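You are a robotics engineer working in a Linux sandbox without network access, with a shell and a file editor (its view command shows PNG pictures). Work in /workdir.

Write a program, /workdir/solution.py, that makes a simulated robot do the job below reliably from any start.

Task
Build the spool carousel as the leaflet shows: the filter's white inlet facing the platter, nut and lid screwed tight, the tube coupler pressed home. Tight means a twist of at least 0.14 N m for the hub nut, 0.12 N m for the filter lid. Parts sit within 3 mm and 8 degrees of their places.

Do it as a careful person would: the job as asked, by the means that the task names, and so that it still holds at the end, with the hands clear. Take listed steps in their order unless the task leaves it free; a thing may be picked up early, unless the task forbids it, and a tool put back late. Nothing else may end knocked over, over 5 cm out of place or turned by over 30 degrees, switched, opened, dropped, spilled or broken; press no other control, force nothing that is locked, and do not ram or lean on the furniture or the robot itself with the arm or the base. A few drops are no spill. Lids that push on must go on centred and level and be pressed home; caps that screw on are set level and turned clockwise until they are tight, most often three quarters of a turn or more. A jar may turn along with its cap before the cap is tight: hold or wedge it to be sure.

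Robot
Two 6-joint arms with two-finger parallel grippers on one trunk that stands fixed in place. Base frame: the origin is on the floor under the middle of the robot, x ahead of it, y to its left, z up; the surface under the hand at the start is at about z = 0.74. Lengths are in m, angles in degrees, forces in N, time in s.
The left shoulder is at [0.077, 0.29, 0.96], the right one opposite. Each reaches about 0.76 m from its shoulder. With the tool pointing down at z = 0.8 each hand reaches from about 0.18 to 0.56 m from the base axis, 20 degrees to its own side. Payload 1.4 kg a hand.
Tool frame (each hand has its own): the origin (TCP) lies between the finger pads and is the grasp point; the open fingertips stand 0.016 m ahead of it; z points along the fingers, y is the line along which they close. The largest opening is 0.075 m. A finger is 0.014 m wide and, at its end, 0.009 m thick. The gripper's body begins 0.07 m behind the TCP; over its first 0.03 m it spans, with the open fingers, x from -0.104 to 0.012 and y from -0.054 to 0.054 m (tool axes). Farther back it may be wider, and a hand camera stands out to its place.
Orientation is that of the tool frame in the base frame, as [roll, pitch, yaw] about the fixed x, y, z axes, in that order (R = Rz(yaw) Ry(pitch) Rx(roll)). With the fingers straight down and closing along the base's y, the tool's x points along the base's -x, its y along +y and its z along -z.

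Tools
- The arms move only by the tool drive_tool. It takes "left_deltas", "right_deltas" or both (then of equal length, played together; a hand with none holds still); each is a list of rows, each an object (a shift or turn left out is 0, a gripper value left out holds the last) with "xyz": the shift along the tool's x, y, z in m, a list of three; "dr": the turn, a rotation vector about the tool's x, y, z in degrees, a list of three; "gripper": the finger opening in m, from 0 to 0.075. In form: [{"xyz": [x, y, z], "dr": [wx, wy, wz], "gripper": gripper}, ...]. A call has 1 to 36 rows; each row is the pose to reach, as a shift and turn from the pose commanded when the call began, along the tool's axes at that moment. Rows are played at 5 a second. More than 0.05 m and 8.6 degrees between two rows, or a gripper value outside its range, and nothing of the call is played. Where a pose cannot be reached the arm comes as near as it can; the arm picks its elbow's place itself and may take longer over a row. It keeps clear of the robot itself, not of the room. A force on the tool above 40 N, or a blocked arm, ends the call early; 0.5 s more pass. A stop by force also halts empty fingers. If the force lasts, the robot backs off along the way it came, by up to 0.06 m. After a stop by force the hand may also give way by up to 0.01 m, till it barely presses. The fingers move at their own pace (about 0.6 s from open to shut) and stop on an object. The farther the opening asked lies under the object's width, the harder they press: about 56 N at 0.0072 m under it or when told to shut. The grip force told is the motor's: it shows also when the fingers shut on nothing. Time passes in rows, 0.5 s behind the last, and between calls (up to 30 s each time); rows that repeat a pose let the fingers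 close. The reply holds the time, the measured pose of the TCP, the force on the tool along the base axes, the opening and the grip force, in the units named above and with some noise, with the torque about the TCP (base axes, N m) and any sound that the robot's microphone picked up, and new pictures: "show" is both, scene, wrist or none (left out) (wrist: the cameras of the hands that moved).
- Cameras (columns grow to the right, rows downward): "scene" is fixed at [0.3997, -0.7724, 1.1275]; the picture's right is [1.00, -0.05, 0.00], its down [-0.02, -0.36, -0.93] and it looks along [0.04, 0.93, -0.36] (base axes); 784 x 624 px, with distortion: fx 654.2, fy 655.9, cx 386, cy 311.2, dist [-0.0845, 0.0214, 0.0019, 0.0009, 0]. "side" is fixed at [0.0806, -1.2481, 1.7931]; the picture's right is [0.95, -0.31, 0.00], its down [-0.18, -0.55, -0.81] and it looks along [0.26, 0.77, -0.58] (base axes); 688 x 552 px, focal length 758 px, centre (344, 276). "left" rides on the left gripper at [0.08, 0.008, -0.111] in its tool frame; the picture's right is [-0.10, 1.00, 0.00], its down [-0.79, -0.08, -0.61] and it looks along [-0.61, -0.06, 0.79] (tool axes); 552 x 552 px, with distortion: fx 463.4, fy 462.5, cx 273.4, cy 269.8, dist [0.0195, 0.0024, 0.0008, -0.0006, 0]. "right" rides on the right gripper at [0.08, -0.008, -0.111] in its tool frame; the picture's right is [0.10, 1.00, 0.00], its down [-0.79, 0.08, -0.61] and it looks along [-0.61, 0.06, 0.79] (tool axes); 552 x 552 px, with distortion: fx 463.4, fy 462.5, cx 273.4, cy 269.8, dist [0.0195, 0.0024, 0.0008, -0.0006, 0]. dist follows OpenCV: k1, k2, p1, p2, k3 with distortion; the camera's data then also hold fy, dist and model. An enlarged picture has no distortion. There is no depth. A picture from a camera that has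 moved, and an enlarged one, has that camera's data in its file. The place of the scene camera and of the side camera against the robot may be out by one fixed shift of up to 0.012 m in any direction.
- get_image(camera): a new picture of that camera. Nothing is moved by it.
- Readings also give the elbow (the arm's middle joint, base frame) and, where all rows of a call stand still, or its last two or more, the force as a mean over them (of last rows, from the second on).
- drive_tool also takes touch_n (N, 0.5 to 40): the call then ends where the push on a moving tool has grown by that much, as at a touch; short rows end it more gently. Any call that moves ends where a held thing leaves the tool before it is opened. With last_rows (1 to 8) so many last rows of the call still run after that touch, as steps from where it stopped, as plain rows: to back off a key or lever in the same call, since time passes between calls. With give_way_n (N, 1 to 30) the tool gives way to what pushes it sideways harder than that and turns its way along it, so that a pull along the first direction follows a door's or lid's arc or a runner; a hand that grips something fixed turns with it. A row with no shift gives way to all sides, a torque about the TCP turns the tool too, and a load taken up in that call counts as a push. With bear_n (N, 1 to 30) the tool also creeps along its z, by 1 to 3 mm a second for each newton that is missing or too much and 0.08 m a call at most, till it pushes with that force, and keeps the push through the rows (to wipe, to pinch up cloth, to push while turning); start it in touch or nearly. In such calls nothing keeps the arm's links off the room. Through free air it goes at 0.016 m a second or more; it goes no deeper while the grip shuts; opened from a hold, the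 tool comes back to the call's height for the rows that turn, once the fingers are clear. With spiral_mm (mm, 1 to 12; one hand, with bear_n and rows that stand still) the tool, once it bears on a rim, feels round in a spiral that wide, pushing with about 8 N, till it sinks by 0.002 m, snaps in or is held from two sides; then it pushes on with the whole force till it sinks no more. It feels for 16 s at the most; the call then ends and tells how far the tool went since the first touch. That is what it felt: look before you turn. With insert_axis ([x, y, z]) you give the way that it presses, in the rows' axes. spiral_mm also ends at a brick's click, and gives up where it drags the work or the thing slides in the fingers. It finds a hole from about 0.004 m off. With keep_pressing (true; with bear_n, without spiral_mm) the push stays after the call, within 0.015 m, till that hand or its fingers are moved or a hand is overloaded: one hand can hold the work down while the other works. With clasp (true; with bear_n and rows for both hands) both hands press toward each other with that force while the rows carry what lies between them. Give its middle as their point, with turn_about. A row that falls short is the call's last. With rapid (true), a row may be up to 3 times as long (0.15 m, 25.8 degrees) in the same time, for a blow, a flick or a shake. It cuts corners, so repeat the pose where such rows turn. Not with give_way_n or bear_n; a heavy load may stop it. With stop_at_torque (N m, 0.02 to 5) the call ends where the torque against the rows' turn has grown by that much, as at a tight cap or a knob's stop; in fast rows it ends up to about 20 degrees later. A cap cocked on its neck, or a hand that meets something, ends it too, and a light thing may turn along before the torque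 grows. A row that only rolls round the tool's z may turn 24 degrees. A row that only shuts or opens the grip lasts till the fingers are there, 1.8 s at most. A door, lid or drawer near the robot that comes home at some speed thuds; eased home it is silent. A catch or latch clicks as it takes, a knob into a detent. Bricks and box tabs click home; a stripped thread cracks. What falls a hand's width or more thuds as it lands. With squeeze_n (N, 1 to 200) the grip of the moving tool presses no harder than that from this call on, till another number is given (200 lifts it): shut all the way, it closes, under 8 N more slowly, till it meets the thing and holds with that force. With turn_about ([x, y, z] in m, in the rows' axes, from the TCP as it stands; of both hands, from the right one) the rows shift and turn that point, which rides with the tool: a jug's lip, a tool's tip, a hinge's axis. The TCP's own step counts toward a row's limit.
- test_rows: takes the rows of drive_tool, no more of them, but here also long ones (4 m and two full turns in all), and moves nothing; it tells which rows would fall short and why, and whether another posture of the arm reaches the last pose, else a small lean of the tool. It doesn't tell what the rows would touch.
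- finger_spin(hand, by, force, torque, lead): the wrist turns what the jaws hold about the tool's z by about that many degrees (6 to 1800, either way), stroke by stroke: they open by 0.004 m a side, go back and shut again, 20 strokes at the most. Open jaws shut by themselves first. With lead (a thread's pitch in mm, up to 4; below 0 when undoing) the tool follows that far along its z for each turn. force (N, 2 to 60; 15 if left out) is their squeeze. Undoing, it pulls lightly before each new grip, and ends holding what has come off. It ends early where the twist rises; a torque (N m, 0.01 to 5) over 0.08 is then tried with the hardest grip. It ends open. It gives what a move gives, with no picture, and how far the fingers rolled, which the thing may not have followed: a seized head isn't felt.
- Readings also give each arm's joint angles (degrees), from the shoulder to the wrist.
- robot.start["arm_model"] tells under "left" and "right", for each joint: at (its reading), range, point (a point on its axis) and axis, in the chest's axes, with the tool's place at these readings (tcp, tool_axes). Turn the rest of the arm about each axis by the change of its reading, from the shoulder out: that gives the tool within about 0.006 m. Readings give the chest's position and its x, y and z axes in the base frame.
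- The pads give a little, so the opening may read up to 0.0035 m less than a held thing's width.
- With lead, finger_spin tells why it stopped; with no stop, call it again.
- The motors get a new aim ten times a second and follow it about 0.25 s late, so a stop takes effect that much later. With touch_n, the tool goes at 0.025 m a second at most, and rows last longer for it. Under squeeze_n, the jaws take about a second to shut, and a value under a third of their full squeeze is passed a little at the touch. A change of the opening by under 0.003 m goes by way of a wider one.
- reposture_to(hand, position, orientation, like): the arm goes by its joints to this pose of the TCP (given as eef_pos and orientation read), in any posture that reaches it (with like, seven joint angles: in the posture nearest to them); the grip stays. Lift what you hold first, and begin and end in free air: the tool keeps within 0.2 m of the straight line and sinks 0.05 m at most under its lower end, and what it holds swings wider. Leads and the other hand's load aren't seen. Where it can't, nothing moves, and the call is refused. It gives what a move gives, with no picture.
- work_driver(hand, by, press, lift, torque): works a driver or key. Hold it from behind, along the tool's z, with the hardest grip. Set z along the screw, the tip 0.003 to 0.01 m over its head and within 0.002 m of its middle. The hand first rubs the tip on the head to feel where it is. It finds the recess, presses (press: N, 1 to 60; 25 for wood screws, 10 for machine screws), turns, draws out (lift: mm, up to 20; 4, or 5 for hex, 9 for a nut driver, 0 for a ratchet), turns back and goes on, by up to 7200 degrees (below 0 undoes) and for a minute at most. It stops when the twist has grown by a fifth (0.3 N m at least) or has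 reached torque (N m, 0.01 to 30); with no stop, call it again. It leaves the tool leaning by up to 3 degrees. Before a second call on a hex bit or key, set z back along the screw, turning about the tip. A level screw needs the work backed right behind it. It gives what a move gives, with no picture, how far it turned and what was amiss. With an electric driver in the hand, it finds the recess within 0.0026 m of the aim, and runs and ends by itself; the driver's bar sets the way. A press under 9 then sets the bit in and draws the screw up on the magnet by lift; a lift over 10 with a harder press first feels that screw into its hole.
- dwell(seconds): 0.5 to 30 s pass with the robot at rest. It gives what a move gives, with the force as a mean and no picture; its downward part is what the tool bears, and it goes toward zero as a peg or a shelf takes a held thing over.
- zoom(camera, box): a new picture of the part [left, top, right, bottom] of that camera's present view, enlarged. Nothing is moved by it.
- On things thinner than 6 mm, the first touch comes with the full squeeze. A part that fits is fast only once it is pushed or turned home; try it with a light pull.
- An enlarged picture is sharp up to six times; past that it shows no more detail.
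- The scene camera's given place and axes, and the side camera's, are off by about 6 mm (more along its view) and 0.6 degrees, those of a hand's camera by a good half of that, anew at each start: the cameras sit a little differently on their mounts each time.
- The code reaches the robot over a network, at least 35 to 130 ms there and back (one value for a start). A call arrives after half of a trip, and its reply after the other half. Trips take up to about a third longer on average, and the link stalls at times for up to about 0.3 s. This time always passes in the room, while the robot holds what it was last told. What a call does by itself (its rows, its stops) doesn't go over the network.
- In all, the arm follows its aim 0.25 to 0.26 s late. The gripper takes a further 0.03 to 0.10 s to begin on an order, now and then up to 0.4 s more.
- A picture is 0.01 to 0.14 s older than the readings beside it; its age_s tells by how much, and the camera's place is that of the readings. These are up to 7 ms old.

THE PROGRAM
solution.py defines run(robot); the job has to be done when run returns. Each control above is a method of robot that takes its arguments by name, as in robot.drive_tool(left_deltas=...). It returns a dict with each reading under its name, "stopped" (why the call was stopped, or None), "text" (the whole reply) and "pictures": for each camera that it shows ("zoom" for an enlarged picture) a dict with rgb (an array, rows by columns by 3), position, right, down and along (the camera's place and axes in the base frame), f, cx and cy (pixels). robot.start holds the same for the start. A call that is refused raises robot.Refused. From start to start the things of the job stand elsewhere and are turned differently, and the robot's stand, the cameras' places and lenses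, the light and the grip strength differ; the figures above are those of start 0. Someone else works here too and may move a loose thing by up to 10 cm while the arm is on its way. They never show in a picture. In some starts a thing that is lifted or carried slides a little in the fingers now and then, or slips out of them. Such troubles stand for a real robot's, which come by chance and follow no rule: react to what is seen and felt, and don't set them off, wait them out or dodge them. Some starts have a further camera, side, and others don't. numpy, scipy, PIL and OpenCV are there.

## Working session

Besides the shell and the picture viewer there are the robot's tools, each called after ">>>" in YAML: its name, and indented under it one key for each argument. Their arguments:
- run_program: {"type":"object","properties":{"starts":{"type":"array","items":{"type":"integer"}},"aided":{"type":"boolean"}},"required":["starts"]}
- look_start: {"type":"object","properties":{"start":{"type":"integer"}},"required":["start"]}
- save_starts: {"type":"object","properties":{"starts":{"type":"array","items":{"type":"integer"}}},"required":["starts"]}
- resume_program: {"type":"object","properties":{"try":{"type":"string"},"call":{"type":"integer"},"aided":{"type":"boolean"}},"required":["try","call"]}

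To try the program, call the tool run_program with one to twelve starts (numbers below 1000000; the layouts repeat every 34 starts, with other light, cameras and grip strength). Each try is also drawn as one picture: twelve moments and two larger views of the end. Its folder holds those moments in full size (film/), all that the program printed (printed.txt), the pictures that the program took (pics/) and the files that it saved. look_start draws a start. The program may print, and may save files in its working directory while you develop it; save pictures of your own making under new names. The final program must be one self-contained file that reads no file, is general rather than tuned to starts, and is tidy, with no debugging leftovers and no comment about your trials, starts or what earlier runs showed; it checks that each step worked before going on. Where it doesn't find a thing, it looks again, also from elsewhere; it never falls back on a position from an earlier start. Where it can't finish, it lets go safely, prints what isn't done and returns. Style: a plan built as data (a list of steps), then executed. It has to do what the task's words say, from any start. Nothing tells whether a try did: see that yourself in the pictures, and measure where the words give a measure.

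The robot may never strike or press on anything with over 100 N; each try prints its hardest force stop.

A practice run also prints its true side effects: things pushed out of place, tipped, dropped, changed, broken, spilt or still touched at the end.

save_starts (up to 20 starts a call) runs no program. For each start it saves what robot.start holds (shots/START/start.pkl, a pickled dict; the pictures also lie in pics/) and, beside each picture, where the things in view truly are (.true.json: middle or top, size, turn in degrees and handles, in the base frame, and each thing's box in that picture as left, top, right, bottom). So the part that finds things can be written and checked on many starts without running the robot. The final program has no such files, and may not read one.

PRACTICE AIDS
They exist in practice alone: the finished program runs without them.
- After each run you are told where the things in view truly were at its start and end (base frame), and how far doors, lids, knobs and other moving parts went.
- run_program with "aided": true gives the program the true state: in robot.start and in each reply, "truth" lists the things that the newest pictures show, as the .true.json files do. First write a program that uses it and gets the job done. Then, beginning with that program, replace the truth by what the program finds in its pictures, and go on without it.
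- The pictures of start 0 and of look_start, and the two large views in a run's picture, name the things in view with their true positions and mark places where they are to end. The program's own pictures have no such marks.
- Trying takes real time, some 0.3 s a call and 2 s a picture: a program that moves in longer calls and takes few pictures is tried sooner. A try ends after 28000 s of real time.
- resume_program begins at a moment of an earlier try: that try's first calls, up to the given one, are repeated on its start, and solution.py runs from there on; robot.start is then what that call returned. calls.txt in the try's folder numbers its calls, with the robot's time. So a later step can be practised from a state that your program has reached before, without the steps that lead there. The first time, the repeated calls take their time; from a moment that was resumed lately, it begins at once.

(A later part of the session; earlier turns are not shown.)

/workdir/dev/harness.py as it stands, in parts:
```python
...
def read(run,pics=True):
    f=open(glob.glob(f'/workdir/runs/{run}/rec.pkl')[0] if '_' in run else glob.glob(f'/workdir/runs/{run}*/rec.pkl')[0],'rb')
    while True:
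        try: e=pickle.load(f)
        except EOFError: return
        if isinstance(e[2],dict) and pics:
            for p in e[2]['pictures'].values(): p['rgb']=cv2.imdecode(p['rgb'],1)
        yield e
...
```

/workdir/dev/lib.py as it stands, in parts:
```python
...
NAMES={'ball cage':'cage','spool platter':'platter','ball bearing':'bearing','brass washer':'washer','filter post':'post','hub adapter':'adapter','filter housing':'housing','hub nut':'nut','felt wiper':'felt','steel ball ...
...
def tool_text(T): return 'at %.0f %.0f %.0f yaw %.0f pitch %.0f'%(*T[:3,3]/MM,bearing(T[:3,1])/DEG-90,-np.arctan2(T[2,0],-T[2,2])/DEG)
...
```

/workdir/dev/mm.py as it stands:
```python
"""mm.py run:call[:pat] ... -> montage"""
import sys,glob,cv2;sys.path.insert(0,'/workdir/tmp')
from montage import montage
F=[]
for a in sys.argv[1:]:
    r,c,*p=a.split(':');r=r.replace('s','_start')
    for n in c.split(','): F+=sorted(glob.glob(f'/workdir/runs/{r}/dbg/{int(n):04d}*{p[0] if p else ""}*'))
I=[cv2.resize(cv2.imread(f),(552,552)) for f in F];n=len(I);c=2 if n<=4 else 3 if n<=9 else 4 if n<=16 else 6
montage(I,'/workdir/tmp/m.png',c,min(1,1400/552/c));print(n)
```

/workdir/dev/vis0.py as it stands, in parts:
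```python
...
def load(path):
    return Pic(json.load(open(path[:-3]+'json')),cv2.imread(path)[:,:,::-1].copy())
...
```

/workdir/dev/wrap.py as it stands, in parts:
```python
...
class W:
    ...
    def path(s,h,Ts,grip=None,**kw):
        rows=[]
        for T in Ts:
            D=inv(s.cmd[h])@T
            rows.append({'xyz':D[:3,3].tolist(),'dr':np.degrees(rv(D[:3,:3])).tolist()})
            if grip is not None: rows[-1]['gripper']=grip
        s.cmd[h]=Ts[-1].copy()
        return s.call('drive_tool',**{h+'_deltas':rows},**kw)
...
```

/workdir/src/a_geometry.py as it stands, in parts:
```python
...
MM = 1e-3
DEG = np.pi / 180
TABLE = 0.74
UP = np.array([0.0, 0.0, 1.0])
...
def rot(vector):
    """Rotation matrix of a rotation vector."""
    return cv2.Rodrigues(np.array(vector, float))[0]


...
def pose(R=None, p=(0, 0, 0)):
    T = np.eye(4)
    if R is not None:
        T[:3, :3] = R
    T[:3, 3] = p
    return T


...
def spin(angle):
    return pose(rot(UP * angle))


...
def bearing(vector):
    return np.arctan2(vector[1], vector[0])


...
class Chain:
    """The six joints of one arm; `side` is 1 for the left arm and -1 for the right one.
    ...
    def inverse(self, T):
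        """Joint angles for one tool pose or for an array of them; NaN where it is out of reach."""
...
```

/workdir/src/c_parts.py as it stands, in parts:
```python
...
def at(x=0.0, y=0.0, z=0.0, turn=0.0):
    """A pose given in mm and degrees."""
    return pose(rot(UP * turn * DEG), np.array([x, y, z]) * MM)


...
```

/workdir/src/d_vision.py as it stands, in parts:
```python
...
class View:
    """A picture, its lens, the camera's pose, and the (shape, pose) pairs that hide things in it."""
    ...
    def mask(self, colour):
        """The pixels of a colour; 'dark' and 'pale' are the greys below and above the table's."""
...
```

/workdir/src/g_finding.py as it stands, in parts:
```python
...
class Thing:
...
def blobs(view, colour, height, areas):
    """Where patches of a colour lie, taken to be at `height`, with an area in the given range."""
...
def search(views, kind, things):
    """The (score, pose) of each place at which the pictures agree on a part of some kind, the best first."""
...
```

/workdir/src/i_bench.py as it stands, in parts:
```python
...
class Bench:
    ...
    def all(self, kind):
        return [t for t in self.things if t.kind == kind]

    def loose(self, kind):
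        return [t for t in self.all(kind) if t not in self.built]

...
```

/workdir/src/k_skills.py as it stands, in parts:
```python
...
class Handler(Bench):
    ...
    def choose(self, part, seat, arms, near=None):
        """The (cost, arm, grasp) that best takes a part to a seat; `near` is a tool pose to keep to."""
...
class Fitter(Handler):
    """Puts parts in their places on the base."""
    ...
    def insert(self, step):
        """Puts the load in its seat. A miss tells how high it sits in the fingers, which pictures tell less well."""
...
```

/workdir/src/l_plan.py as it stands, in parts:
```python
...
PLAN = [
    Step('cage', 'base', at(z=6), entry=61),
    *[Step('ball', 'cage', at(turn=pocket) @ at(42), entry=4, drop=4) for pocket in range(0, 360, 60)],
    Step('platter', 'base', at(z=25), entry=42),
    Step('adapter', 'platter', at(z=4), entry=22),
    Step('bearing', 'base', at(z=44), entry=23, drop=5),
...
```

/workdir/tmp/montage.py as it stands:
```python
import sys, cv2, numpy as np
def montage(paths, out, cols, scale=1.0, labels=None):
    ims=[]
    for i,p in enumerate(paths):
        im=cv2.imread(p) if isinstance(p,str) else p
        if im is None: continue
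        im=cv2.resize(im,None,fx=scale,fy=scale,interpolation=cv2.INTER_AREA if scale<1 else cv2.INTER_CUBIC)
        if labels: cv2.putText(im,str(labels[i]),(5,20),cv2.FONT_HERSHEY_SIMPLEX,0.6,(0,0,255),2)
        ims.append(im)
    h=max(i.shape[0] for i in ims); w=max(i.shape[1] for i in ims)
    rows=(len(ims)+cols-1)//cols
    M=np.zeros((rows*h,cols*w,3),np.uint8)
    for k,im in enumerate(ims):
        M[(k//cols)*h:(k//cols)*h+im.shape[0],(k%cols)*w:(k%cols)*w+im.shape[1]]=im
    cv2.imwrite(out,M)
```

View /workdir/runs/022_start5/film.png

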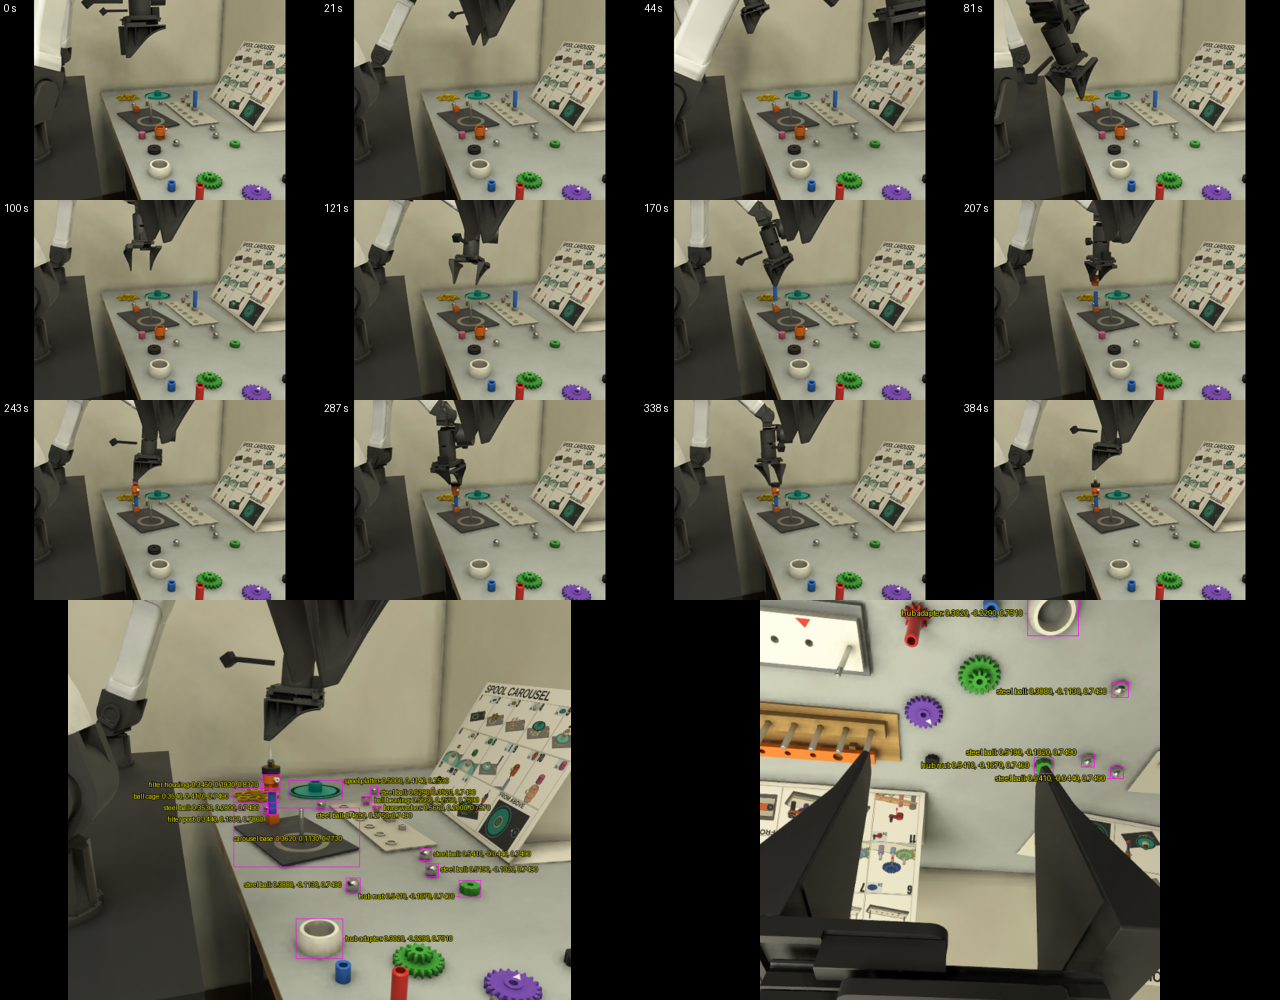

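```bash
cd /workdir && sed -n '/STEP 14/,$p' runs/022_start7/log.txt | sed 's/ truth: .*//; s/\[(.base.*sing.,//; s/(. nut.*//' | grep -v ' close \| base ' | cut -c1-170 | awk '!/turn/ || NR%4==0 || /turn [78]/'; sed -n '/STEP 10/,$p' runs/022_start21/log.txt | cut -c1-170 | head -12; python3 dev/mm.py 022s5:171,172,195,197 022s7:259,260,261,262,263,264,265
```

```text
[92] STEP 14 felt t 183.5 218.4
[92] felt left 5.24 at 352 280 760 yaw -89 pitch 30 
[95]   measure felt 1.00 0.99 62 (1.4 0.8 -0.2 | 0.1 -0.0 -1.3)
[95]   grasp 5.25 at 354 281 759 yaw -90 pitch 30
[98]   measure felt 1.00 0.99 62 (0.1 0.2 -0.2 | -0.0 -0.0 0.1)
[98]   grasp 5.26 at 354 281 759 yaw -90 pitch 30
[99]   down [-0.94 -0.26  0.14]
[100]   shut 18.9 21.0 [-1.12 -0.25  0.45]
[101]   put 2.87 at 329 -45 895 yaw 48 pitch -60
[103]   held 0.90 42 (2.4 0.8 -1.3 | -0.0 -0.5 0.6)
[103]   slid 0.96 41 (2.2 0.8 -2.4 | 0.5 -2.5 0.2)
[103]   measure housing 0.80 0.92 74 (-0.1 0.4 -0.1 | -0.2 0.1 -0.5)
[105]   settled [ 0.12  0.1  25.11]
[107]   held 0.99 41 (-0.1 0.1 0.3 | -0.2 0.0 -0.0)
[107]   measure housing 0.77 0.93 59 (-0.3 0.0 -0.1 | -0.0 0.1 -0.2)
[107]   before [-0.29 -0.19 25.99]
[109]   sunk to 14: [ 2.37 -1.09 12.98] [ 1.9 -1.   0.3]
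[110]   sunk to 12: [ 1.51 -0.6  12.94] [ 2.7 -0.7 -1.1]
[113]   check 0.97 0.98 30 (-0.1 -0.3 -0.5 | 0.5 -0.3 5.0)
[114] STEP 15 lid t 258.5 225.6
[114] lid right 0.33 at 418 -155 759 yaw 21 pitch -0 
[117]   measure lid 0.89 0.99 81 (0.7 0.5 -0.9 | -0.0 0.1 0.4)
[117]   grasp 0.33 at 417 -155 758 yaw 23 pitch -0
[120]   measure lid 0.90 0.98 80 (-0.7 -0.2 -0.3 | -0.1 0.1 -0.1)
[120]   grasp 0.33 at 416 -155 758 yaw 23 pitch -0
[121]   down [0.5  0.33 0.55]
[122]   shut 33.5 22.1 [0.93 0.58 1.14]
[123]   put 0.31 at 322 -52 892 yaw 88 pitch 0
[125]   held 0.91 72 (0.9 -0.8 -0.3 | 0.1 -0.2 -0.3)
[125]   measure housing 0.83 0.98 140 (0.1 -0.5 0.2 | -0.1 -0.2 3.4)
[126]   settled [-0.22 -0.05 10.57]
[128]   held 0.90 72 (0.6 -0.9 0.2 | 0.0 0.1 -0.4)
[128]   measure housing 0.95 0.98 85 (0.1 -0.2 0.1 | 0.1 0.0 0.2)
[128]   before [ 0.12 -0.17 10.48]
[130]   sunk to -2: [-0.01  0.08  2.52] [1.3 1.8 6. ]
[131] push cmd 0 lag 0.1 [-0.28  0.22  2.86] F [2.1 2.  2.4] M [ 0.01 -0.02  0.02] J6lag 0.03 w 33.5  [0.812, 0.85], -79.0), 
[132] push cmd 0 lag 0.1 [-0.3   0.49  2.67] F [2.3 3.2 5.6] M [0.   0.01 0.  ] J6lag 0.01 w 33.5  [0.811, 0.85], -79.0), 
[133] range -160 70 [ 47.82  30.26  92.19  57.89  91.6  -40.49]
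[135] turn 60 cmd -60 lag -0.3 [0.39 0.64 2.76] F [0.7 0.5 3. ] M [ 0.01 -0.04  0.04] J6lag 0.61 w 33.5  [0.812, 0.85], -89.0), 
[141] back cmd 70 lag 0.5 [ 2.29 -2.4   3.95] F [ 1.6  3.5 -0.1] M [-0.04  0.01 -0.03] J6lag -0.70 w 41.7  [0.812, 0.85], -87.0), 
[142] shut cmd 70 lag 0.5 [ 2.12 -1.89  3.66] F [ 0.6  1.6 -0.8] M [ 0.   -0.04 -0.04] J6lag -0.08 w 34.6  [0.812, 0.85], -87.0), 
[145] turn 240 cmd -20 lag -0.3 [-0.69 -0.32  1.99] F [-3.4 -3.   2.5] M [0.05 0.   0.06] J6lag 0.63 w 34.6  [0.812, 0.85], -89.0), 
[149] turn 360 cmd -140 lag -0.3 [0.07 0.52 1.53] F [3.5 3.1 3.8] M [-0.01  0.03  0.1 ] J6lag 0.67 w 34.6  [0.812, 0.85], -89.0), 
[152] back cmd 60 lag 0.2 [ 2.81 -0.9   3.25] F [ 1.3  3.1 -0.4] M [ 0.04 -0.01 -0.04] J6lag -0.42 w 42.3  [0.812, 0.85], -87.0), 
[153] shut cmd 60 lag 0.1 [ 1.9  -0.82  2.95] F [-3.2 -2.5 -0.4] M [ 0.02 -0.04  0.05] J6lag -0.05 w 33.8  [0.812, 0.85], -86.0), 
[155] turn 420 cmd 0 lag 0.0 [-0.07 -0.43  1.65] F [-3.  -3.3  3.4] M [0.02 0.01 0.07] J6lag 0.34 w 33.8  [0.812, 0.85], -89.0), 
[159] turn 540 cmd -120 lag -0.3 [-0.85 -0.29  1.34] F [2.6 2.7 3.9] M [0.   0.05 0.07] J6lag 0.73 w 33.8  [0.811, 0.85], -89.0), 
[163] back cmd 70 lag 0.5 [ 2.5  -1.74  2.67] F [ 1.8  2.8 -0.3] M [-0.08  0.04 -0.04] J6lag -0.66 w 41.8  [0.812, 0.85], -87.0), 
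[164] shut cmd 70 lag 0.5 [ 2.1  -1.85  2.6 ] F [-2.4 -1.1  0.6] M [ 0.03 -0.03 -0.02] J6lag -0.10 w 33.9  [0.812, 0.85], -87.0), 
[165] turn 600 cmd 40 lag 0.3 [ 0.9  -1.92  1.44] F [-2.8 -2.8  2.1] M [ 0.02 -0.09  0.08] J6lag 0.55 w 33.9  [0.812, 0.85], -89.0), 
[169] turn 720 cmd -80 lag -0.3 [-0.6  0.3  0.9] F [2.2 3.2 4.1] M [0.01 0.01 0.13] J6lag 0.70 w 33.9  [0.811, 0.85], -91.0), 
[170] turn 750 cmd -110 lag -1.7 [-0.51 -0.01  0.86] F [3.5 2.6 2.9] M [ 0.02 -0.01  0.28] J6lag 2.06 w 33.9  [0.812, 0.85], -98.0), 
[171] turn 780 cmd -140 lag -2.6 [-0.76  0.5  -0.17] F [2.6 2.1 3.4] M [-0.01  0.03  0.53] J6lag 2.80 w 33.8  [0.812, 0.85], -102.0), 
[174] back cmd 60 lag 0.6 [ 1.7  -0.79  0.61] F [1.8 3.7 0.6] M [-0.05  0.03 -0.02] J6lag -0.76 w 41.6  [0.812, 0.85], -78.0), 
[175] shut cmd 60 lag 0.6 [ 1.32 -0.75  0.42] F [-3.3 -2.4  0.6] M [0.01 0.   0.  ] J6lag -0.09 w 33.7  [0.812, 0.85], -78.0), 
[176] turn 810 cmd 30 lag -1.0 [-0.2   0.84 -0.85] F [-3.7 -3.2  2.7] M [0.01 0.01 0.2 ] J6lag 1.44 w 33.9  [0.812, 0.85], -97.0), 
[177] turn 840 cmd 0 lag -2.2 [-0.05  1.31 -2.07] F [-2.3 -2.5  2.6] M [-0.04  0.02  0.38] J6lag 2.31 w 34.0  [0.812, 0.85], -100.0), 
[178] turn 870 cmd -30 lag -3.9 [ 0.48  1.19 -3.45] F [-1.8 -1.   3.7] M [ 0.01 -0.03  0.65] J6lag 3.87 w 34.0  [0.812, 0.85], -103.0), 
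[180] ease cmd -30 lag -5.7 [ 1.27 -0.01 -2.77] F [3.3 3.5 0.7] M [ 0.02 -0.03  0.36] J6lag 1.89 w 34.0  [0.812, 0.85], -101.0), 
[183]   check 0.91 0.69 80 (0.1 0.8 -1.0 | 0.4 0.1 5.1)
[184] STEP 16 coupler t 264.2 382.8
[184] coupler right 2.76 at 257 -189 764 yaw 52 pitch -0 
[186]   measure coupler 0.88 0.97 107 (-0.0 0.2 -0.0 | 0.3 -0.2 -5.5)
[186]   grasp 3.41 at 256 -189 764 yaw 42 pitch -5
[189]   measure coupler 0.95 0.97 109 (0.6 -1.1 0.0 | 0.1 -0.2 0.4)
[189]   grasp 3.29 at 257 -190 764 yaw 43 pitch -4
[190]   down [-0.65  0.09 -0.02]
[191]   shut 12.6 26.1 [-0.6   0.04  0.05]
[192]   put 1.44 at 322 -53 903 yaw -12 pitch -5
[194]   held 0.85 89 (-0.7 -0.0 -0.7 | -0.1 0.8 0.2)
[194]   measure lid 0.71 0.98 59 (0.4 -0.2 -0.3 | 0.1 -0.2 -0.3)
[195]   settled [ 0.15 -0.65 10.7 ]
[197]   held 0.91 89 (-1.0 0.0 -0.6 | -0.1 0.7 0.5)
[197]   measure lid 0.94 0.98 55 (0.2 0.0 -0.3 | 0.1 -0.1 0.2)
[197]   before [-0.16 -0.64 11.25]
[199]   sunk to 0: [-0.36  0.73  5.04] [ 0.5 -0.3  4.1]
[200]   press 3 [-0.51  0.22  4.74] [1.3 1.4 3.5]
[201]   press 7 [1.07 0.29 2.84] [-2.3 -1.9  5. ]
[202]   press 11 [0.51 0.05 1.03] [2.2 0.7 7.2]
[203]   press 15 [ 1.41  0.22 -1.96] [-4.2 -2.7 11.8] heard: snap
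[204]   press 15 [ 0.52  0.09 -1.91] [ 3.2  2.3 14.6]
[205]   press 0 [-1.04  0.76  0.21] [4.5 2.5 0.9]
[208]   check 0.92 0.57 109 (-1.0 0.3 2.8 | 0.2 -0.6 -1.3)
[265] TROUBLE the coupler did not stay in its place
[265] Traceback (most recent call last):
  File "solution.py", line 2229, in run
    try: bench.perform(step);break
         ~~~~~~~~~~~~~^^^^^^
  File "solution.py", line 2105, in perform
           ~~~~~~~~~~~~^^^^^^^^^^^^
  File "solution.py", line 2088, in inspect
    raise Trouble(f'the {part.kind} did not stay in its place')
<run_path>.Trouble: the coupler did not stay in its place

[289] STEP 10 washer t 547.9 489.1
[289] washer left 7.79 at 590 14 770 yaw -23 pitch 30 
[291]   measure washer 0.91 0.98 51 (0.3 -0.0 -0.1 | 0.1 -0.1 -0.1)
[291]   grasp 8.08 at 592 14 770 yaw -27 pitch 30
[294]   measure washer 0.97 0.98 44 (-0.9 -0.2 -0.5 | 0.0 0.1 -0.2)
[294]   grasp 8.03 at 591 14 770 yaw -27 pitch 30
[298]   down [ 3.1  -1.51  5.55]
[299]   shut 18.9 23.6 [ 2.13 -1.27  4.57]
[301] TROUBLE the left arm was stopped: stopped in row 4 (left hand): the held thing left the tool; the commanded pose is now the measured one
[301] Traceback (most recent call last):
  File "solution.py", line 2229, in run
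    try: bench.perform(step);break
3
```

```bash
cd /workdir && grep -h heard runs/022_start*/log.txt | cut -c1-100; grep "found" runs/022_start21/log.txt; grep "found" runs/020_start14/log.txt; ls runs/022_start21/ runs/022_start21/pics | tail -32; python3 - <<'EOF'
import sys;sys.path.insert(0,'dev')
from lib import *
I=[]
for n,(nm,kw,r) in enumerate(read('022_start21')):
    if n>=289 and isinstance(r,dict):
        print(n,nm,r.get('left_eef_pos'),r.get('left_wrist_force'),list(r['pictures']))
        for k,p in r['pictures'].items(): I.append(cv2.resize(p['rgb'][:,:,::-1],(552,552)))
montage(I,'/workdir/tmp/m.png',2,1)
EOF
```

```text
[191]   press 11 [ 2.09 -1.34 -0.66] [1.  0.2 8.1] heard: snap truth: [{'name': 'carousel base', 'ce
[203]   press 15 [ 1.41  0.22 -1.96] [-4.2 -2.7 11.8] heard: snap truth: [{'name': 'carousel base', 
[38] found leaflet 0.43 [711.4  -56.05 740.  ] 
[38] found platter 0.8 [548.58 367.46 740.  ] 
[38] found cage 0.79 [311.93 253.17 740.  ] 
[38] found post 0.59 [596.44 -46.98 746.  ] 
[38] found bearing 0.6 [599.99  65.2  756.  ] 
[38] found washer 0.53 [596.64   9.28 756.  ] 
[38] found tray 0.52 [565.45 -48.56 740.  ] 
[38] found housing 0.62 [ 281.74 -304.87  740.  ] 
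[38] found nut 0.61 [ 260.81 -179.    740.  ] 
[38] found felt 0.75 [ 525.1  -252.22  740.  ] 
[38] found coupler 0.52 [ 448.73 -165.88  740.  ] 
[38] found adapter 0.65 [ 355.08 -170.37  740.  ] 
[38] found lid 0.73 [ 372.29 -287.46  740.  ] 
[38] found ball 0.97 [474.61 177.38 740.  ] 
[38] found ball 0.97 [ 302.73 -242.9   740.  ] 
[38] found ball 0.97 [ 440.9  -263.35  740.  ] 
[38] found ball 0.97 [461.87 243.65 740.  ] 
[38] found ball 0.97 [413.7  -93.54 740.  ] 
[38] found ball 0.95 [404.88 188.49 740.  ] 
[38] found leaflet 0.46 [ 709.9  -107.14  740.  ] 
[38] found platter 0.77 [535.58 380.99 740.  ] 
[38] found cage 0.73 [371.84 419.66 740.  ] 
[38] found post 0.41 [575.34  85.2  746.  ] 
[38] found bearing 0.69 [561.59 200.56 756.  ] 
[38] found washer 0.65 [561.9  144.34 756.  ] 
[38] found tray 0.5 [540.63  84.84 740.  ] 
[38] found housing 0.66 [ 327.07 -222.09  740.  ] 
[38] found nut 0.67 [ 463.97 -101.77  740.  ] 
[38] found felt 0.71 [ 362.19 -108.73  740.  ] 
[38] found coupler 0.56 [442.91 187.47 740.  ] 
[38] found adapter 0.66 [ 411.43 -176.09  740.  ] 
[38] found lid 0.68 [ 264.46 -149.95  740.  ] 
[38] found ball 0.98 [ 533.98 -155.8   740.  ] 
[38] found ball 0.98 [ 325.43 -166.31  740.  ] 
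[38] found ball 0.98 [ 325.12 -120.87  740.  ] 
[38] found ball 0.97 [567.53 -88.68 740.  ] 
[38] found ball 0.95 [622.49  63.73 740.  ] 
[38] found ball 0.94 [547.75 -41.59 746.  ] 
[93] found ball 0.97 [ 326.25 -164.99  740.  ] 
301_zoom.json
301_zoom.png
305_left.json
305_left.png
306_left.json
306_left.png
307_zoom.json
307_zoom.png
311_zoom.json
311_zoom.png
315_left.json
315_left.png
316_zoom.json
316_zoom.png
320_left.json
320_left.png
321_zoom.json
321_zoom.png
322_zoom.json
322_zoom.png
326_left.json
326_left.png
327_zoom.json
327_zoom.png
328_zoom.json
328_zoom.png
329_left.json
329_left.png
331_zoom.json
331_zoom.png
334_zoom.json
334_zoom.png
289 zoom None None ['zoom']
290 drive_tool [0.5987, 0.0176, 0.842] [2.3, -1.5, 1.8] ['left']
291 zoom None None ['zoom']
292 drive_tool [0.6017, 0.015, 0.8509] [-4.3, 2.4, 0.1] []
293 drive_tool [0.6015, 0.0125, 0.7825] [-6.8, 3.0, 2.5] []
294 zoom None None ['zoom']
295 drive_tool [0.6021, 0.0113, 0.7749] [0.2, 0.5, 0.3] []
296 drive_tool [0.5995, 0.0123, 0.7701] [2.5, -1.7, 0.6] []
297 drive_tool [0.5989, 0.0128, 0.7721] [-0.1, 0.3, 0.3] []
298 drive_tool [0.604, 0.012, 0.7792] [2.1, -0.7, 2.1] []
299 drive_tool [0.6028, 0.0116, 0.7783] [1.1, -1.2, -0.7] []
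300 drive_tool [0.6019, 0.0123, 0.7893] [-11.2, 6.9, -0.9] []
301 reposture_to [0.6031, 0.0124, 0.7896] [2.2, -2.2, 0.4] []
```

View /workdir/runs/022_start21/film.png

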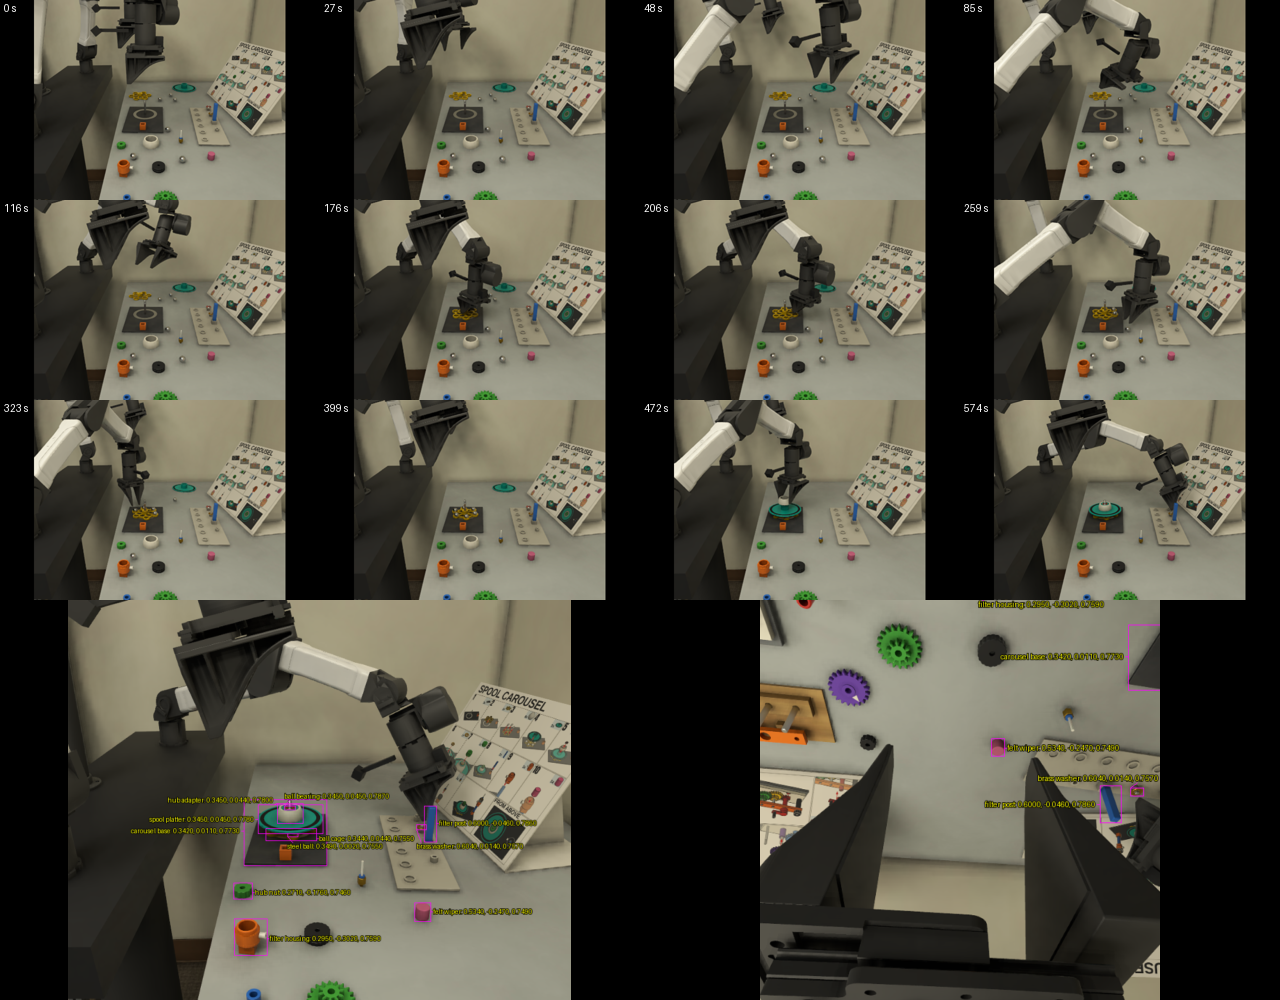

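```bash
cd /workdir
grep -h "check" runs/022_start{3,10}/log.txt | tail -22; python3 dev/mm.py 022s5:111,172,197:check 022s7:113,183,208:check 022s3:117:check 022s10:403,479:check
```

```text
[64]   check 0.89 0.83 78 (-0.1 -0.0 -0.5 | -0.0 -0.0 1.2)
[93]   check 0.83 0.84 215 (0.1 -0.2 -1.2 | -0.0 -0.3 -0.2)
[116]   check 0.88 0.91 28 (-0.2 0.5 2.8 | -0.2 -2.5 1.7)
[60]   check 0.89 0.99 863 (-0.3 -0.2 0.3 | -0.0 -0.0 0.0)
[85]   check 0.97 1.00 40 (0.5 -0.1 -0.0 | -0.4 1.3 -7.4)
[108]   check 0.90 1.00 40 (0.3 0.4 -0.0 | -1.1 0.6 -3.2)
[129]   check 0.95 1.00 40 (-0.8 -0.4 -0.0 | -0.2 -1.6 -8.4)
[154]   check 1.00 1.00 40 (0.4 -0.6 -0.1 | 0.6 1.0 4.3)
[179]   check 0.90 1.00 40 (-0.8 -0.1 -0.0 | 0.7 -1.3 6.9)
[206]   check 0.87 1.00 40 (0.6 0.4 -0.0 | -0.8 1.4 -3.8)
[227]   check 0.90 0.97 399 (-0.7 -0.5 -0.6 | -0.1 0.1 2.1)
[251]   check 0.95 0.98 144 (-0.1 0.4 -0.8 | 0.0 -0.2 -2.6)
[278]   check 0.97 0.95 92 (0.2 -0.1 -0.2 | -0.1 -0.4 0.3)
[299]   check 0.93 0.97 48 (0.1 -0.5 -0.0 | 1.9 2.1 -0.2)
[403]   check 1.00 0.97 52 (0.3 0.3 2.3 | 1.0 -1.5 4.4)
[430]   check 0.96 0.96 74 (-0.1 -0.1 -1.8 | 0.8 -0.1 0.3)
[456]   check 0.92 0.98 206 (0.1 0.2 -0.4 | 0.3 0.2 0.1)
[478]   check 0.83 0.86 29 (-0.1 -0.5 3.0 | -0.1 -2.9 -1.5)
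7
```

View /workdir/tmp/m.png

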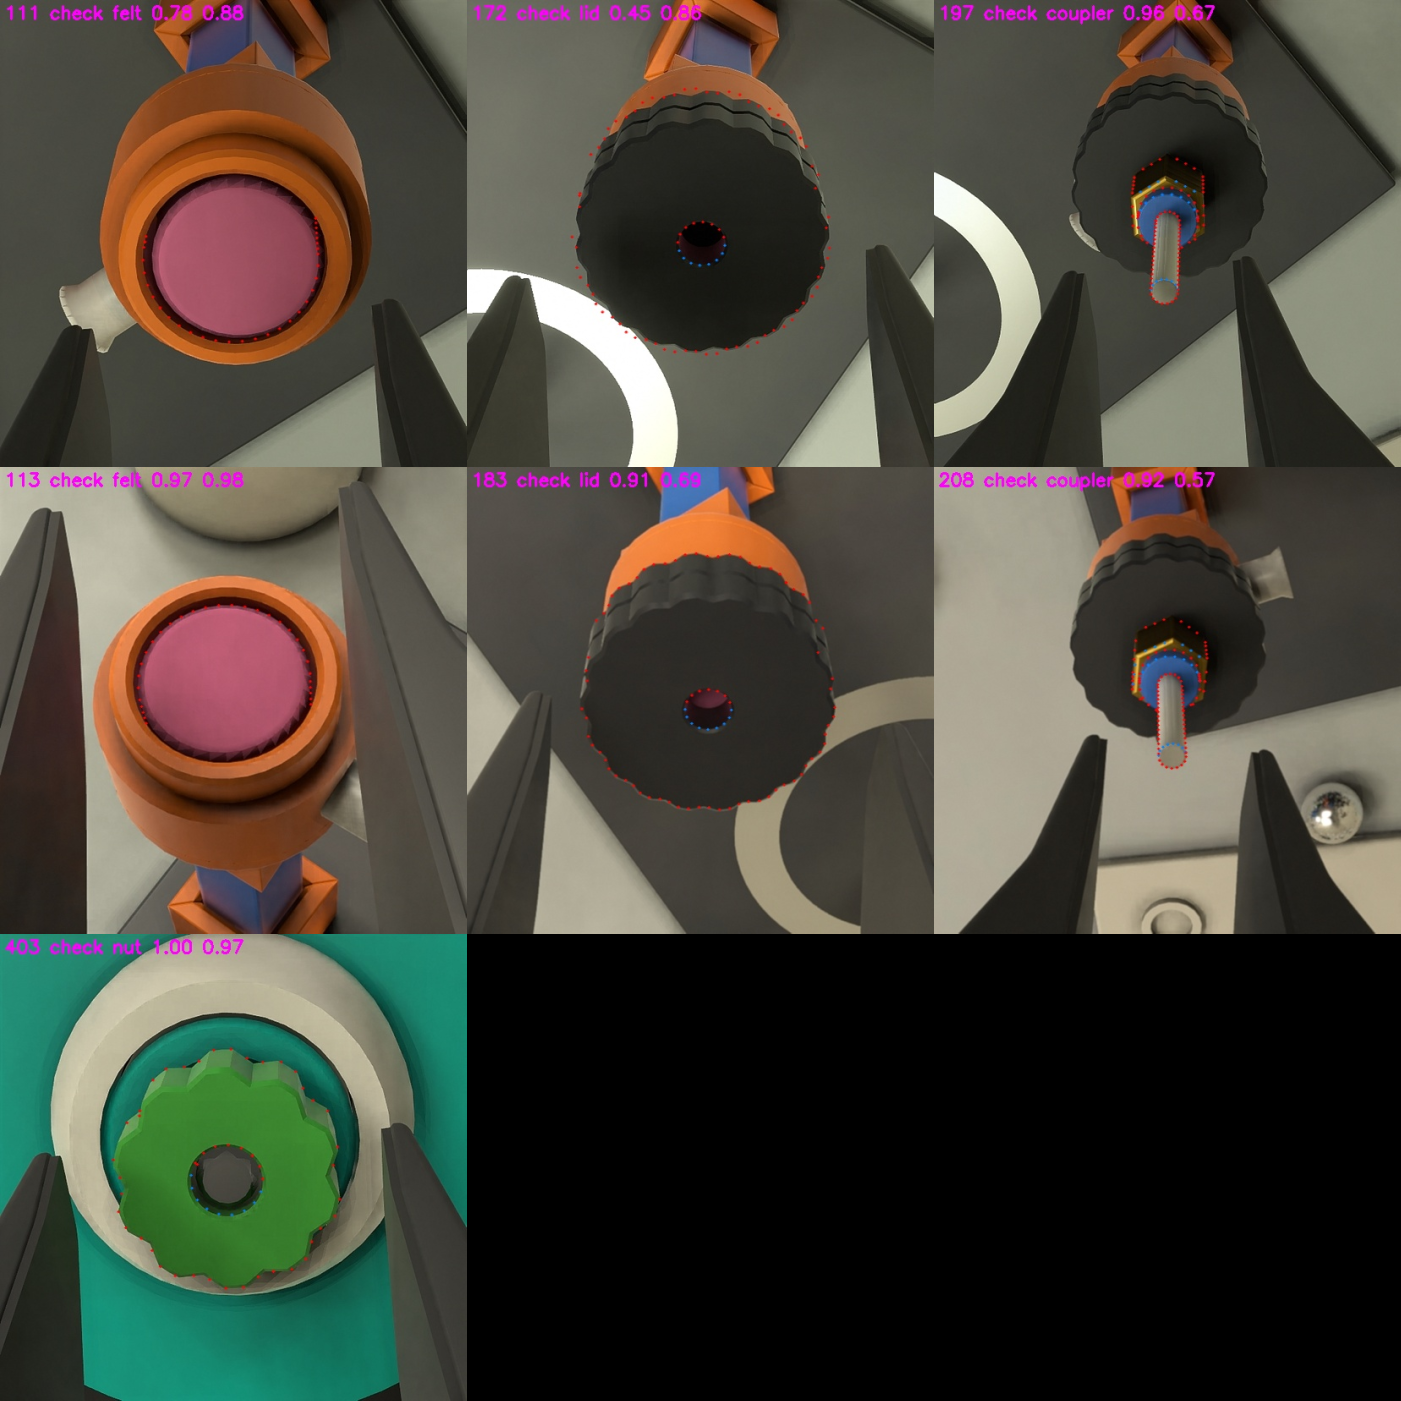

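```bash
cd /workdir && cat > dev/an14.py <<'EOF'
from lib import *
class R: pass
def bench_of(s):
    st=pickle.load(open(f'/workdir/shots/{s}/start.pkl','rb'));r=R();r.start=st
    b=Fitter(r,PLAN);th=json.load(open(f'/workdir/shots/{s}/pics/000_scene.true.json'))['things']
    for t in th:
        k=NAMES.get(t['name']);T=pose(rot(UP*t['yaw']*DEG),[*t['centre'][:2],t['foot_top_z'][0]])
        if k=='base': T=T@at(-34)
        if k=='housing': T=T@at(4)
        if k: b.things.append(Thing(k,T))
    b.built=b.all('base');p,q=b.all('post')[0].pose[:3,3],b.all('bearing')[0].pose[:3,3]
    b.things.append(Thing('tray',pose(p=[*p[:2],TABLE])@spin(bearing(p-q))@at(0,-27.5)))
    v=View(st['pictures']['scene']);v.mask('dark');c=search([v],'leaflet',b.things) 
    P=[x for x in blobs(v,'teal',TABLE+.044,(3e-4,4e-3)) if x[0]>.55 and x[1]<.12]
    L=min(P,key=lambda x:x[1]) if P else None
    if L is not None: b.things.append(Thing('leaflet',pose(p=[L[0],L[1],TABLE])))
    b.clutter=[];b.wall=.56
    return b,L
if __name__=='__main__':
  for s in map(int,sys.argv[1:]) if sys.argv[1:] else range(34):
    b,L=bench_of(s);out=[]
    for step in PLAN[:15]:
        if not b.loose(step.kind): continue
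        seat=b.seat(step);o=[(*b.choose(p,seat,b.arms),p) for p in b.loose(step.kind)];c,arm,g,p=min(o,key=lambda x:x[0])
        if c>6.5:
            T=p.pose@g;out.append(f'{step.kind} {c:.1f} {arm.name[0]} {tool_text(T)[3:]} q3 {arm.true.inverse(T)[2]/DEG:.0f}' if c<99 else f'{step.kind} INF {p.pose[:2,3]}')
        p.pose=seat.pose;b.built.append(p)
    print(s,None if L is None else L[:2],' | '.join(out),flush=True)
EOF
cd dev && export OMP_NUM_THREADS=1 && (python3 an14.py $(seq 0 16) > ../tmp/a.txt & python3 an14.py $(seq 17 33) > ../tmp/b.txt; wait; cat ../tmp/a.txt ../tmp/b.txt); grep -h "found leaflet" ../runs/022*/log.txt
```

```text
0 [ 0.71 -0.18] 
1 [ 0.69 -0.16] ball INF [0.61 0.07]
2 None ball INF [0.61 0.03]
3 None 
4 [0.73 0.02] ball INF [ 0.64 -0.12]
5 [ 0.7  -0.01] 
6 None 
7 [ 0.65 -0.08] 
8 [ 0.7  -0.02] ball INF [0.6 0.1] | nut 7.1 l 594 -47 759 yaw -28 pitch 40 q3 46
9 [ 0.63 -0.1 ] 
10 [0.65 0.06] 
11 [ 0.69 -0.19] 
12 [ 0.62 -0.13] 
13 [0.67 0.08] 
14 [ 0.73 -0.08] ball INF [0.63 0.07]
15 [ 0.76 -0.02] ball INF [0.67 0.08]
16 [ 0.64 -0.16] housing INF [ 0.26 -0.26]
17 [ 0.69 -0.23] 
18 [0.75 0.  ] 
19 [ 0.7  -0.13] 
20 [ 0.77 -0.12] 
21 [ 0.73 -0.04] bearing 7.5 l 604 70 776 yaw -25 pitch 30 q3 50 | washer 8.1 l 601 18 770 yaw -45 pitch 35 q3 48
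22 [ 0.77 -0.03] 
23 [0.71 0.  ] 
24 [0.65 0.  ] 
25 [ 0.63 -0.04] 
26 [ 0.65 -0.1 ] 
27 None 
28 [ 0.68 -0.14] 
29 [ 0.7  -0.02] housing 7.5 r 619 -68 773 yaw 38 pitch 35 q3 52
30 [0.72 0.01] 
31 [ 0.61 -0.2 ] 
32 [0.64 0.  ] 
33 [0.69 0.08] 
[38] found leaflet 0.41 [620.16  29.8  740.  ] 
[38] found leaflet 0.43 [711.4  -56.05 740.  ] 
[38] found leaflet 0.44 [662.55  58.85 740.  ] 
[38] found leaflet 0.59 [696.89 -27.35 740.  ] 
[38] found leaflet 0.57 [648.97 -63.05 740.  ] 
```

```bash
cd /workdir && python3 - <<'EOF'
import sys;sys.path.insert(0,'dev')
from lib import *
ch=Chain(1)
for n,(nm,kw,r) in enumerate(read('022_start21',False)):
    if 292<=n<=300 and nm=='drive_tool':
        T=pose(Rotation.from_euler('xyz',r['left_orientation'],degrees=True).as_matrix(),r['left_eef_pos'])
        print(n,ch.inverse(T)/DEG,r['left_wrist_force'],len(kw['left_deltas']),np.array(kw['left_deltas'][-1]['xyz'])/MM,[k for k in r if not k.startswith(('left','right','chest'))])
I=[cv2.imread(f'/workdir/shots/{s}/pics/000_scene.png')[200:560,200:784] for s in (1,2,4,8,15,16)]
montage(I,'/workdir/tmp/m.png',2,1.2)
EOF
```

```text
292 [28.03 72.91 21.7  53.26 92.48  5.52] [-4.3, 2.4, 0.1] 2 [-8.22 -1.47 -8.45] ['stopped', 'text', 't', 'truth', 'pictures']
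293 [27.98 74.47 33.84 40.39 90.64  2.21] [-6.8, 3.0, 2.5] 7 [35.73 -0.66 60.41] ['stopped', 'text', 't', 'truth', 'pictures']
295 [28.03 75.09 34.4  39.01 90.58  2.24] [0.2, 0.5, 0.3] 3 [ 5.89 -0.23  8.64] ['stopped', 'text', 't', 'truth', 'pictures']
296 [28.09 74.27 37.08 37.35 90.7   2.3 ] [2.5, -1.7, 0.6] 5 [ 0.15  1.16 -0.  ] ['stopped', 'text', 't', 'truth', 'pictures']
297 [27.96 74.3  36.47 38.22 90.27  2.28] [-0.1, 0.3, 0.3] 5 [ 0.13 -1.42 -0.03] ['stopped', 'text', 't', 'truth', 'pictures']
298 [27.98 74.52 34.73 38.75 90.92  2.28] [2.1, -0.7, 2.1] 5 [-0.35  2.71  0.  ] ['stopped', 'text', 't', 'truth', 'pictures']
299 [28.04 74.5  34.91 38.79 90.85  2.33] [1.1, -1.2, -0.7] 2 [-15.26  -3.53 -12.16] ['stopped', 'text', 't', 'truth', 'pictures']
300 [27.99 73.96 33.38 41.16 90.59  1.95] [-11.2, 6.9, -0.9] 6 [-22.19   0.65 -36.28] ['stopped', 'text', 't', 'stopped in row 4 (left hand)', 'truth', 'pictures']
```

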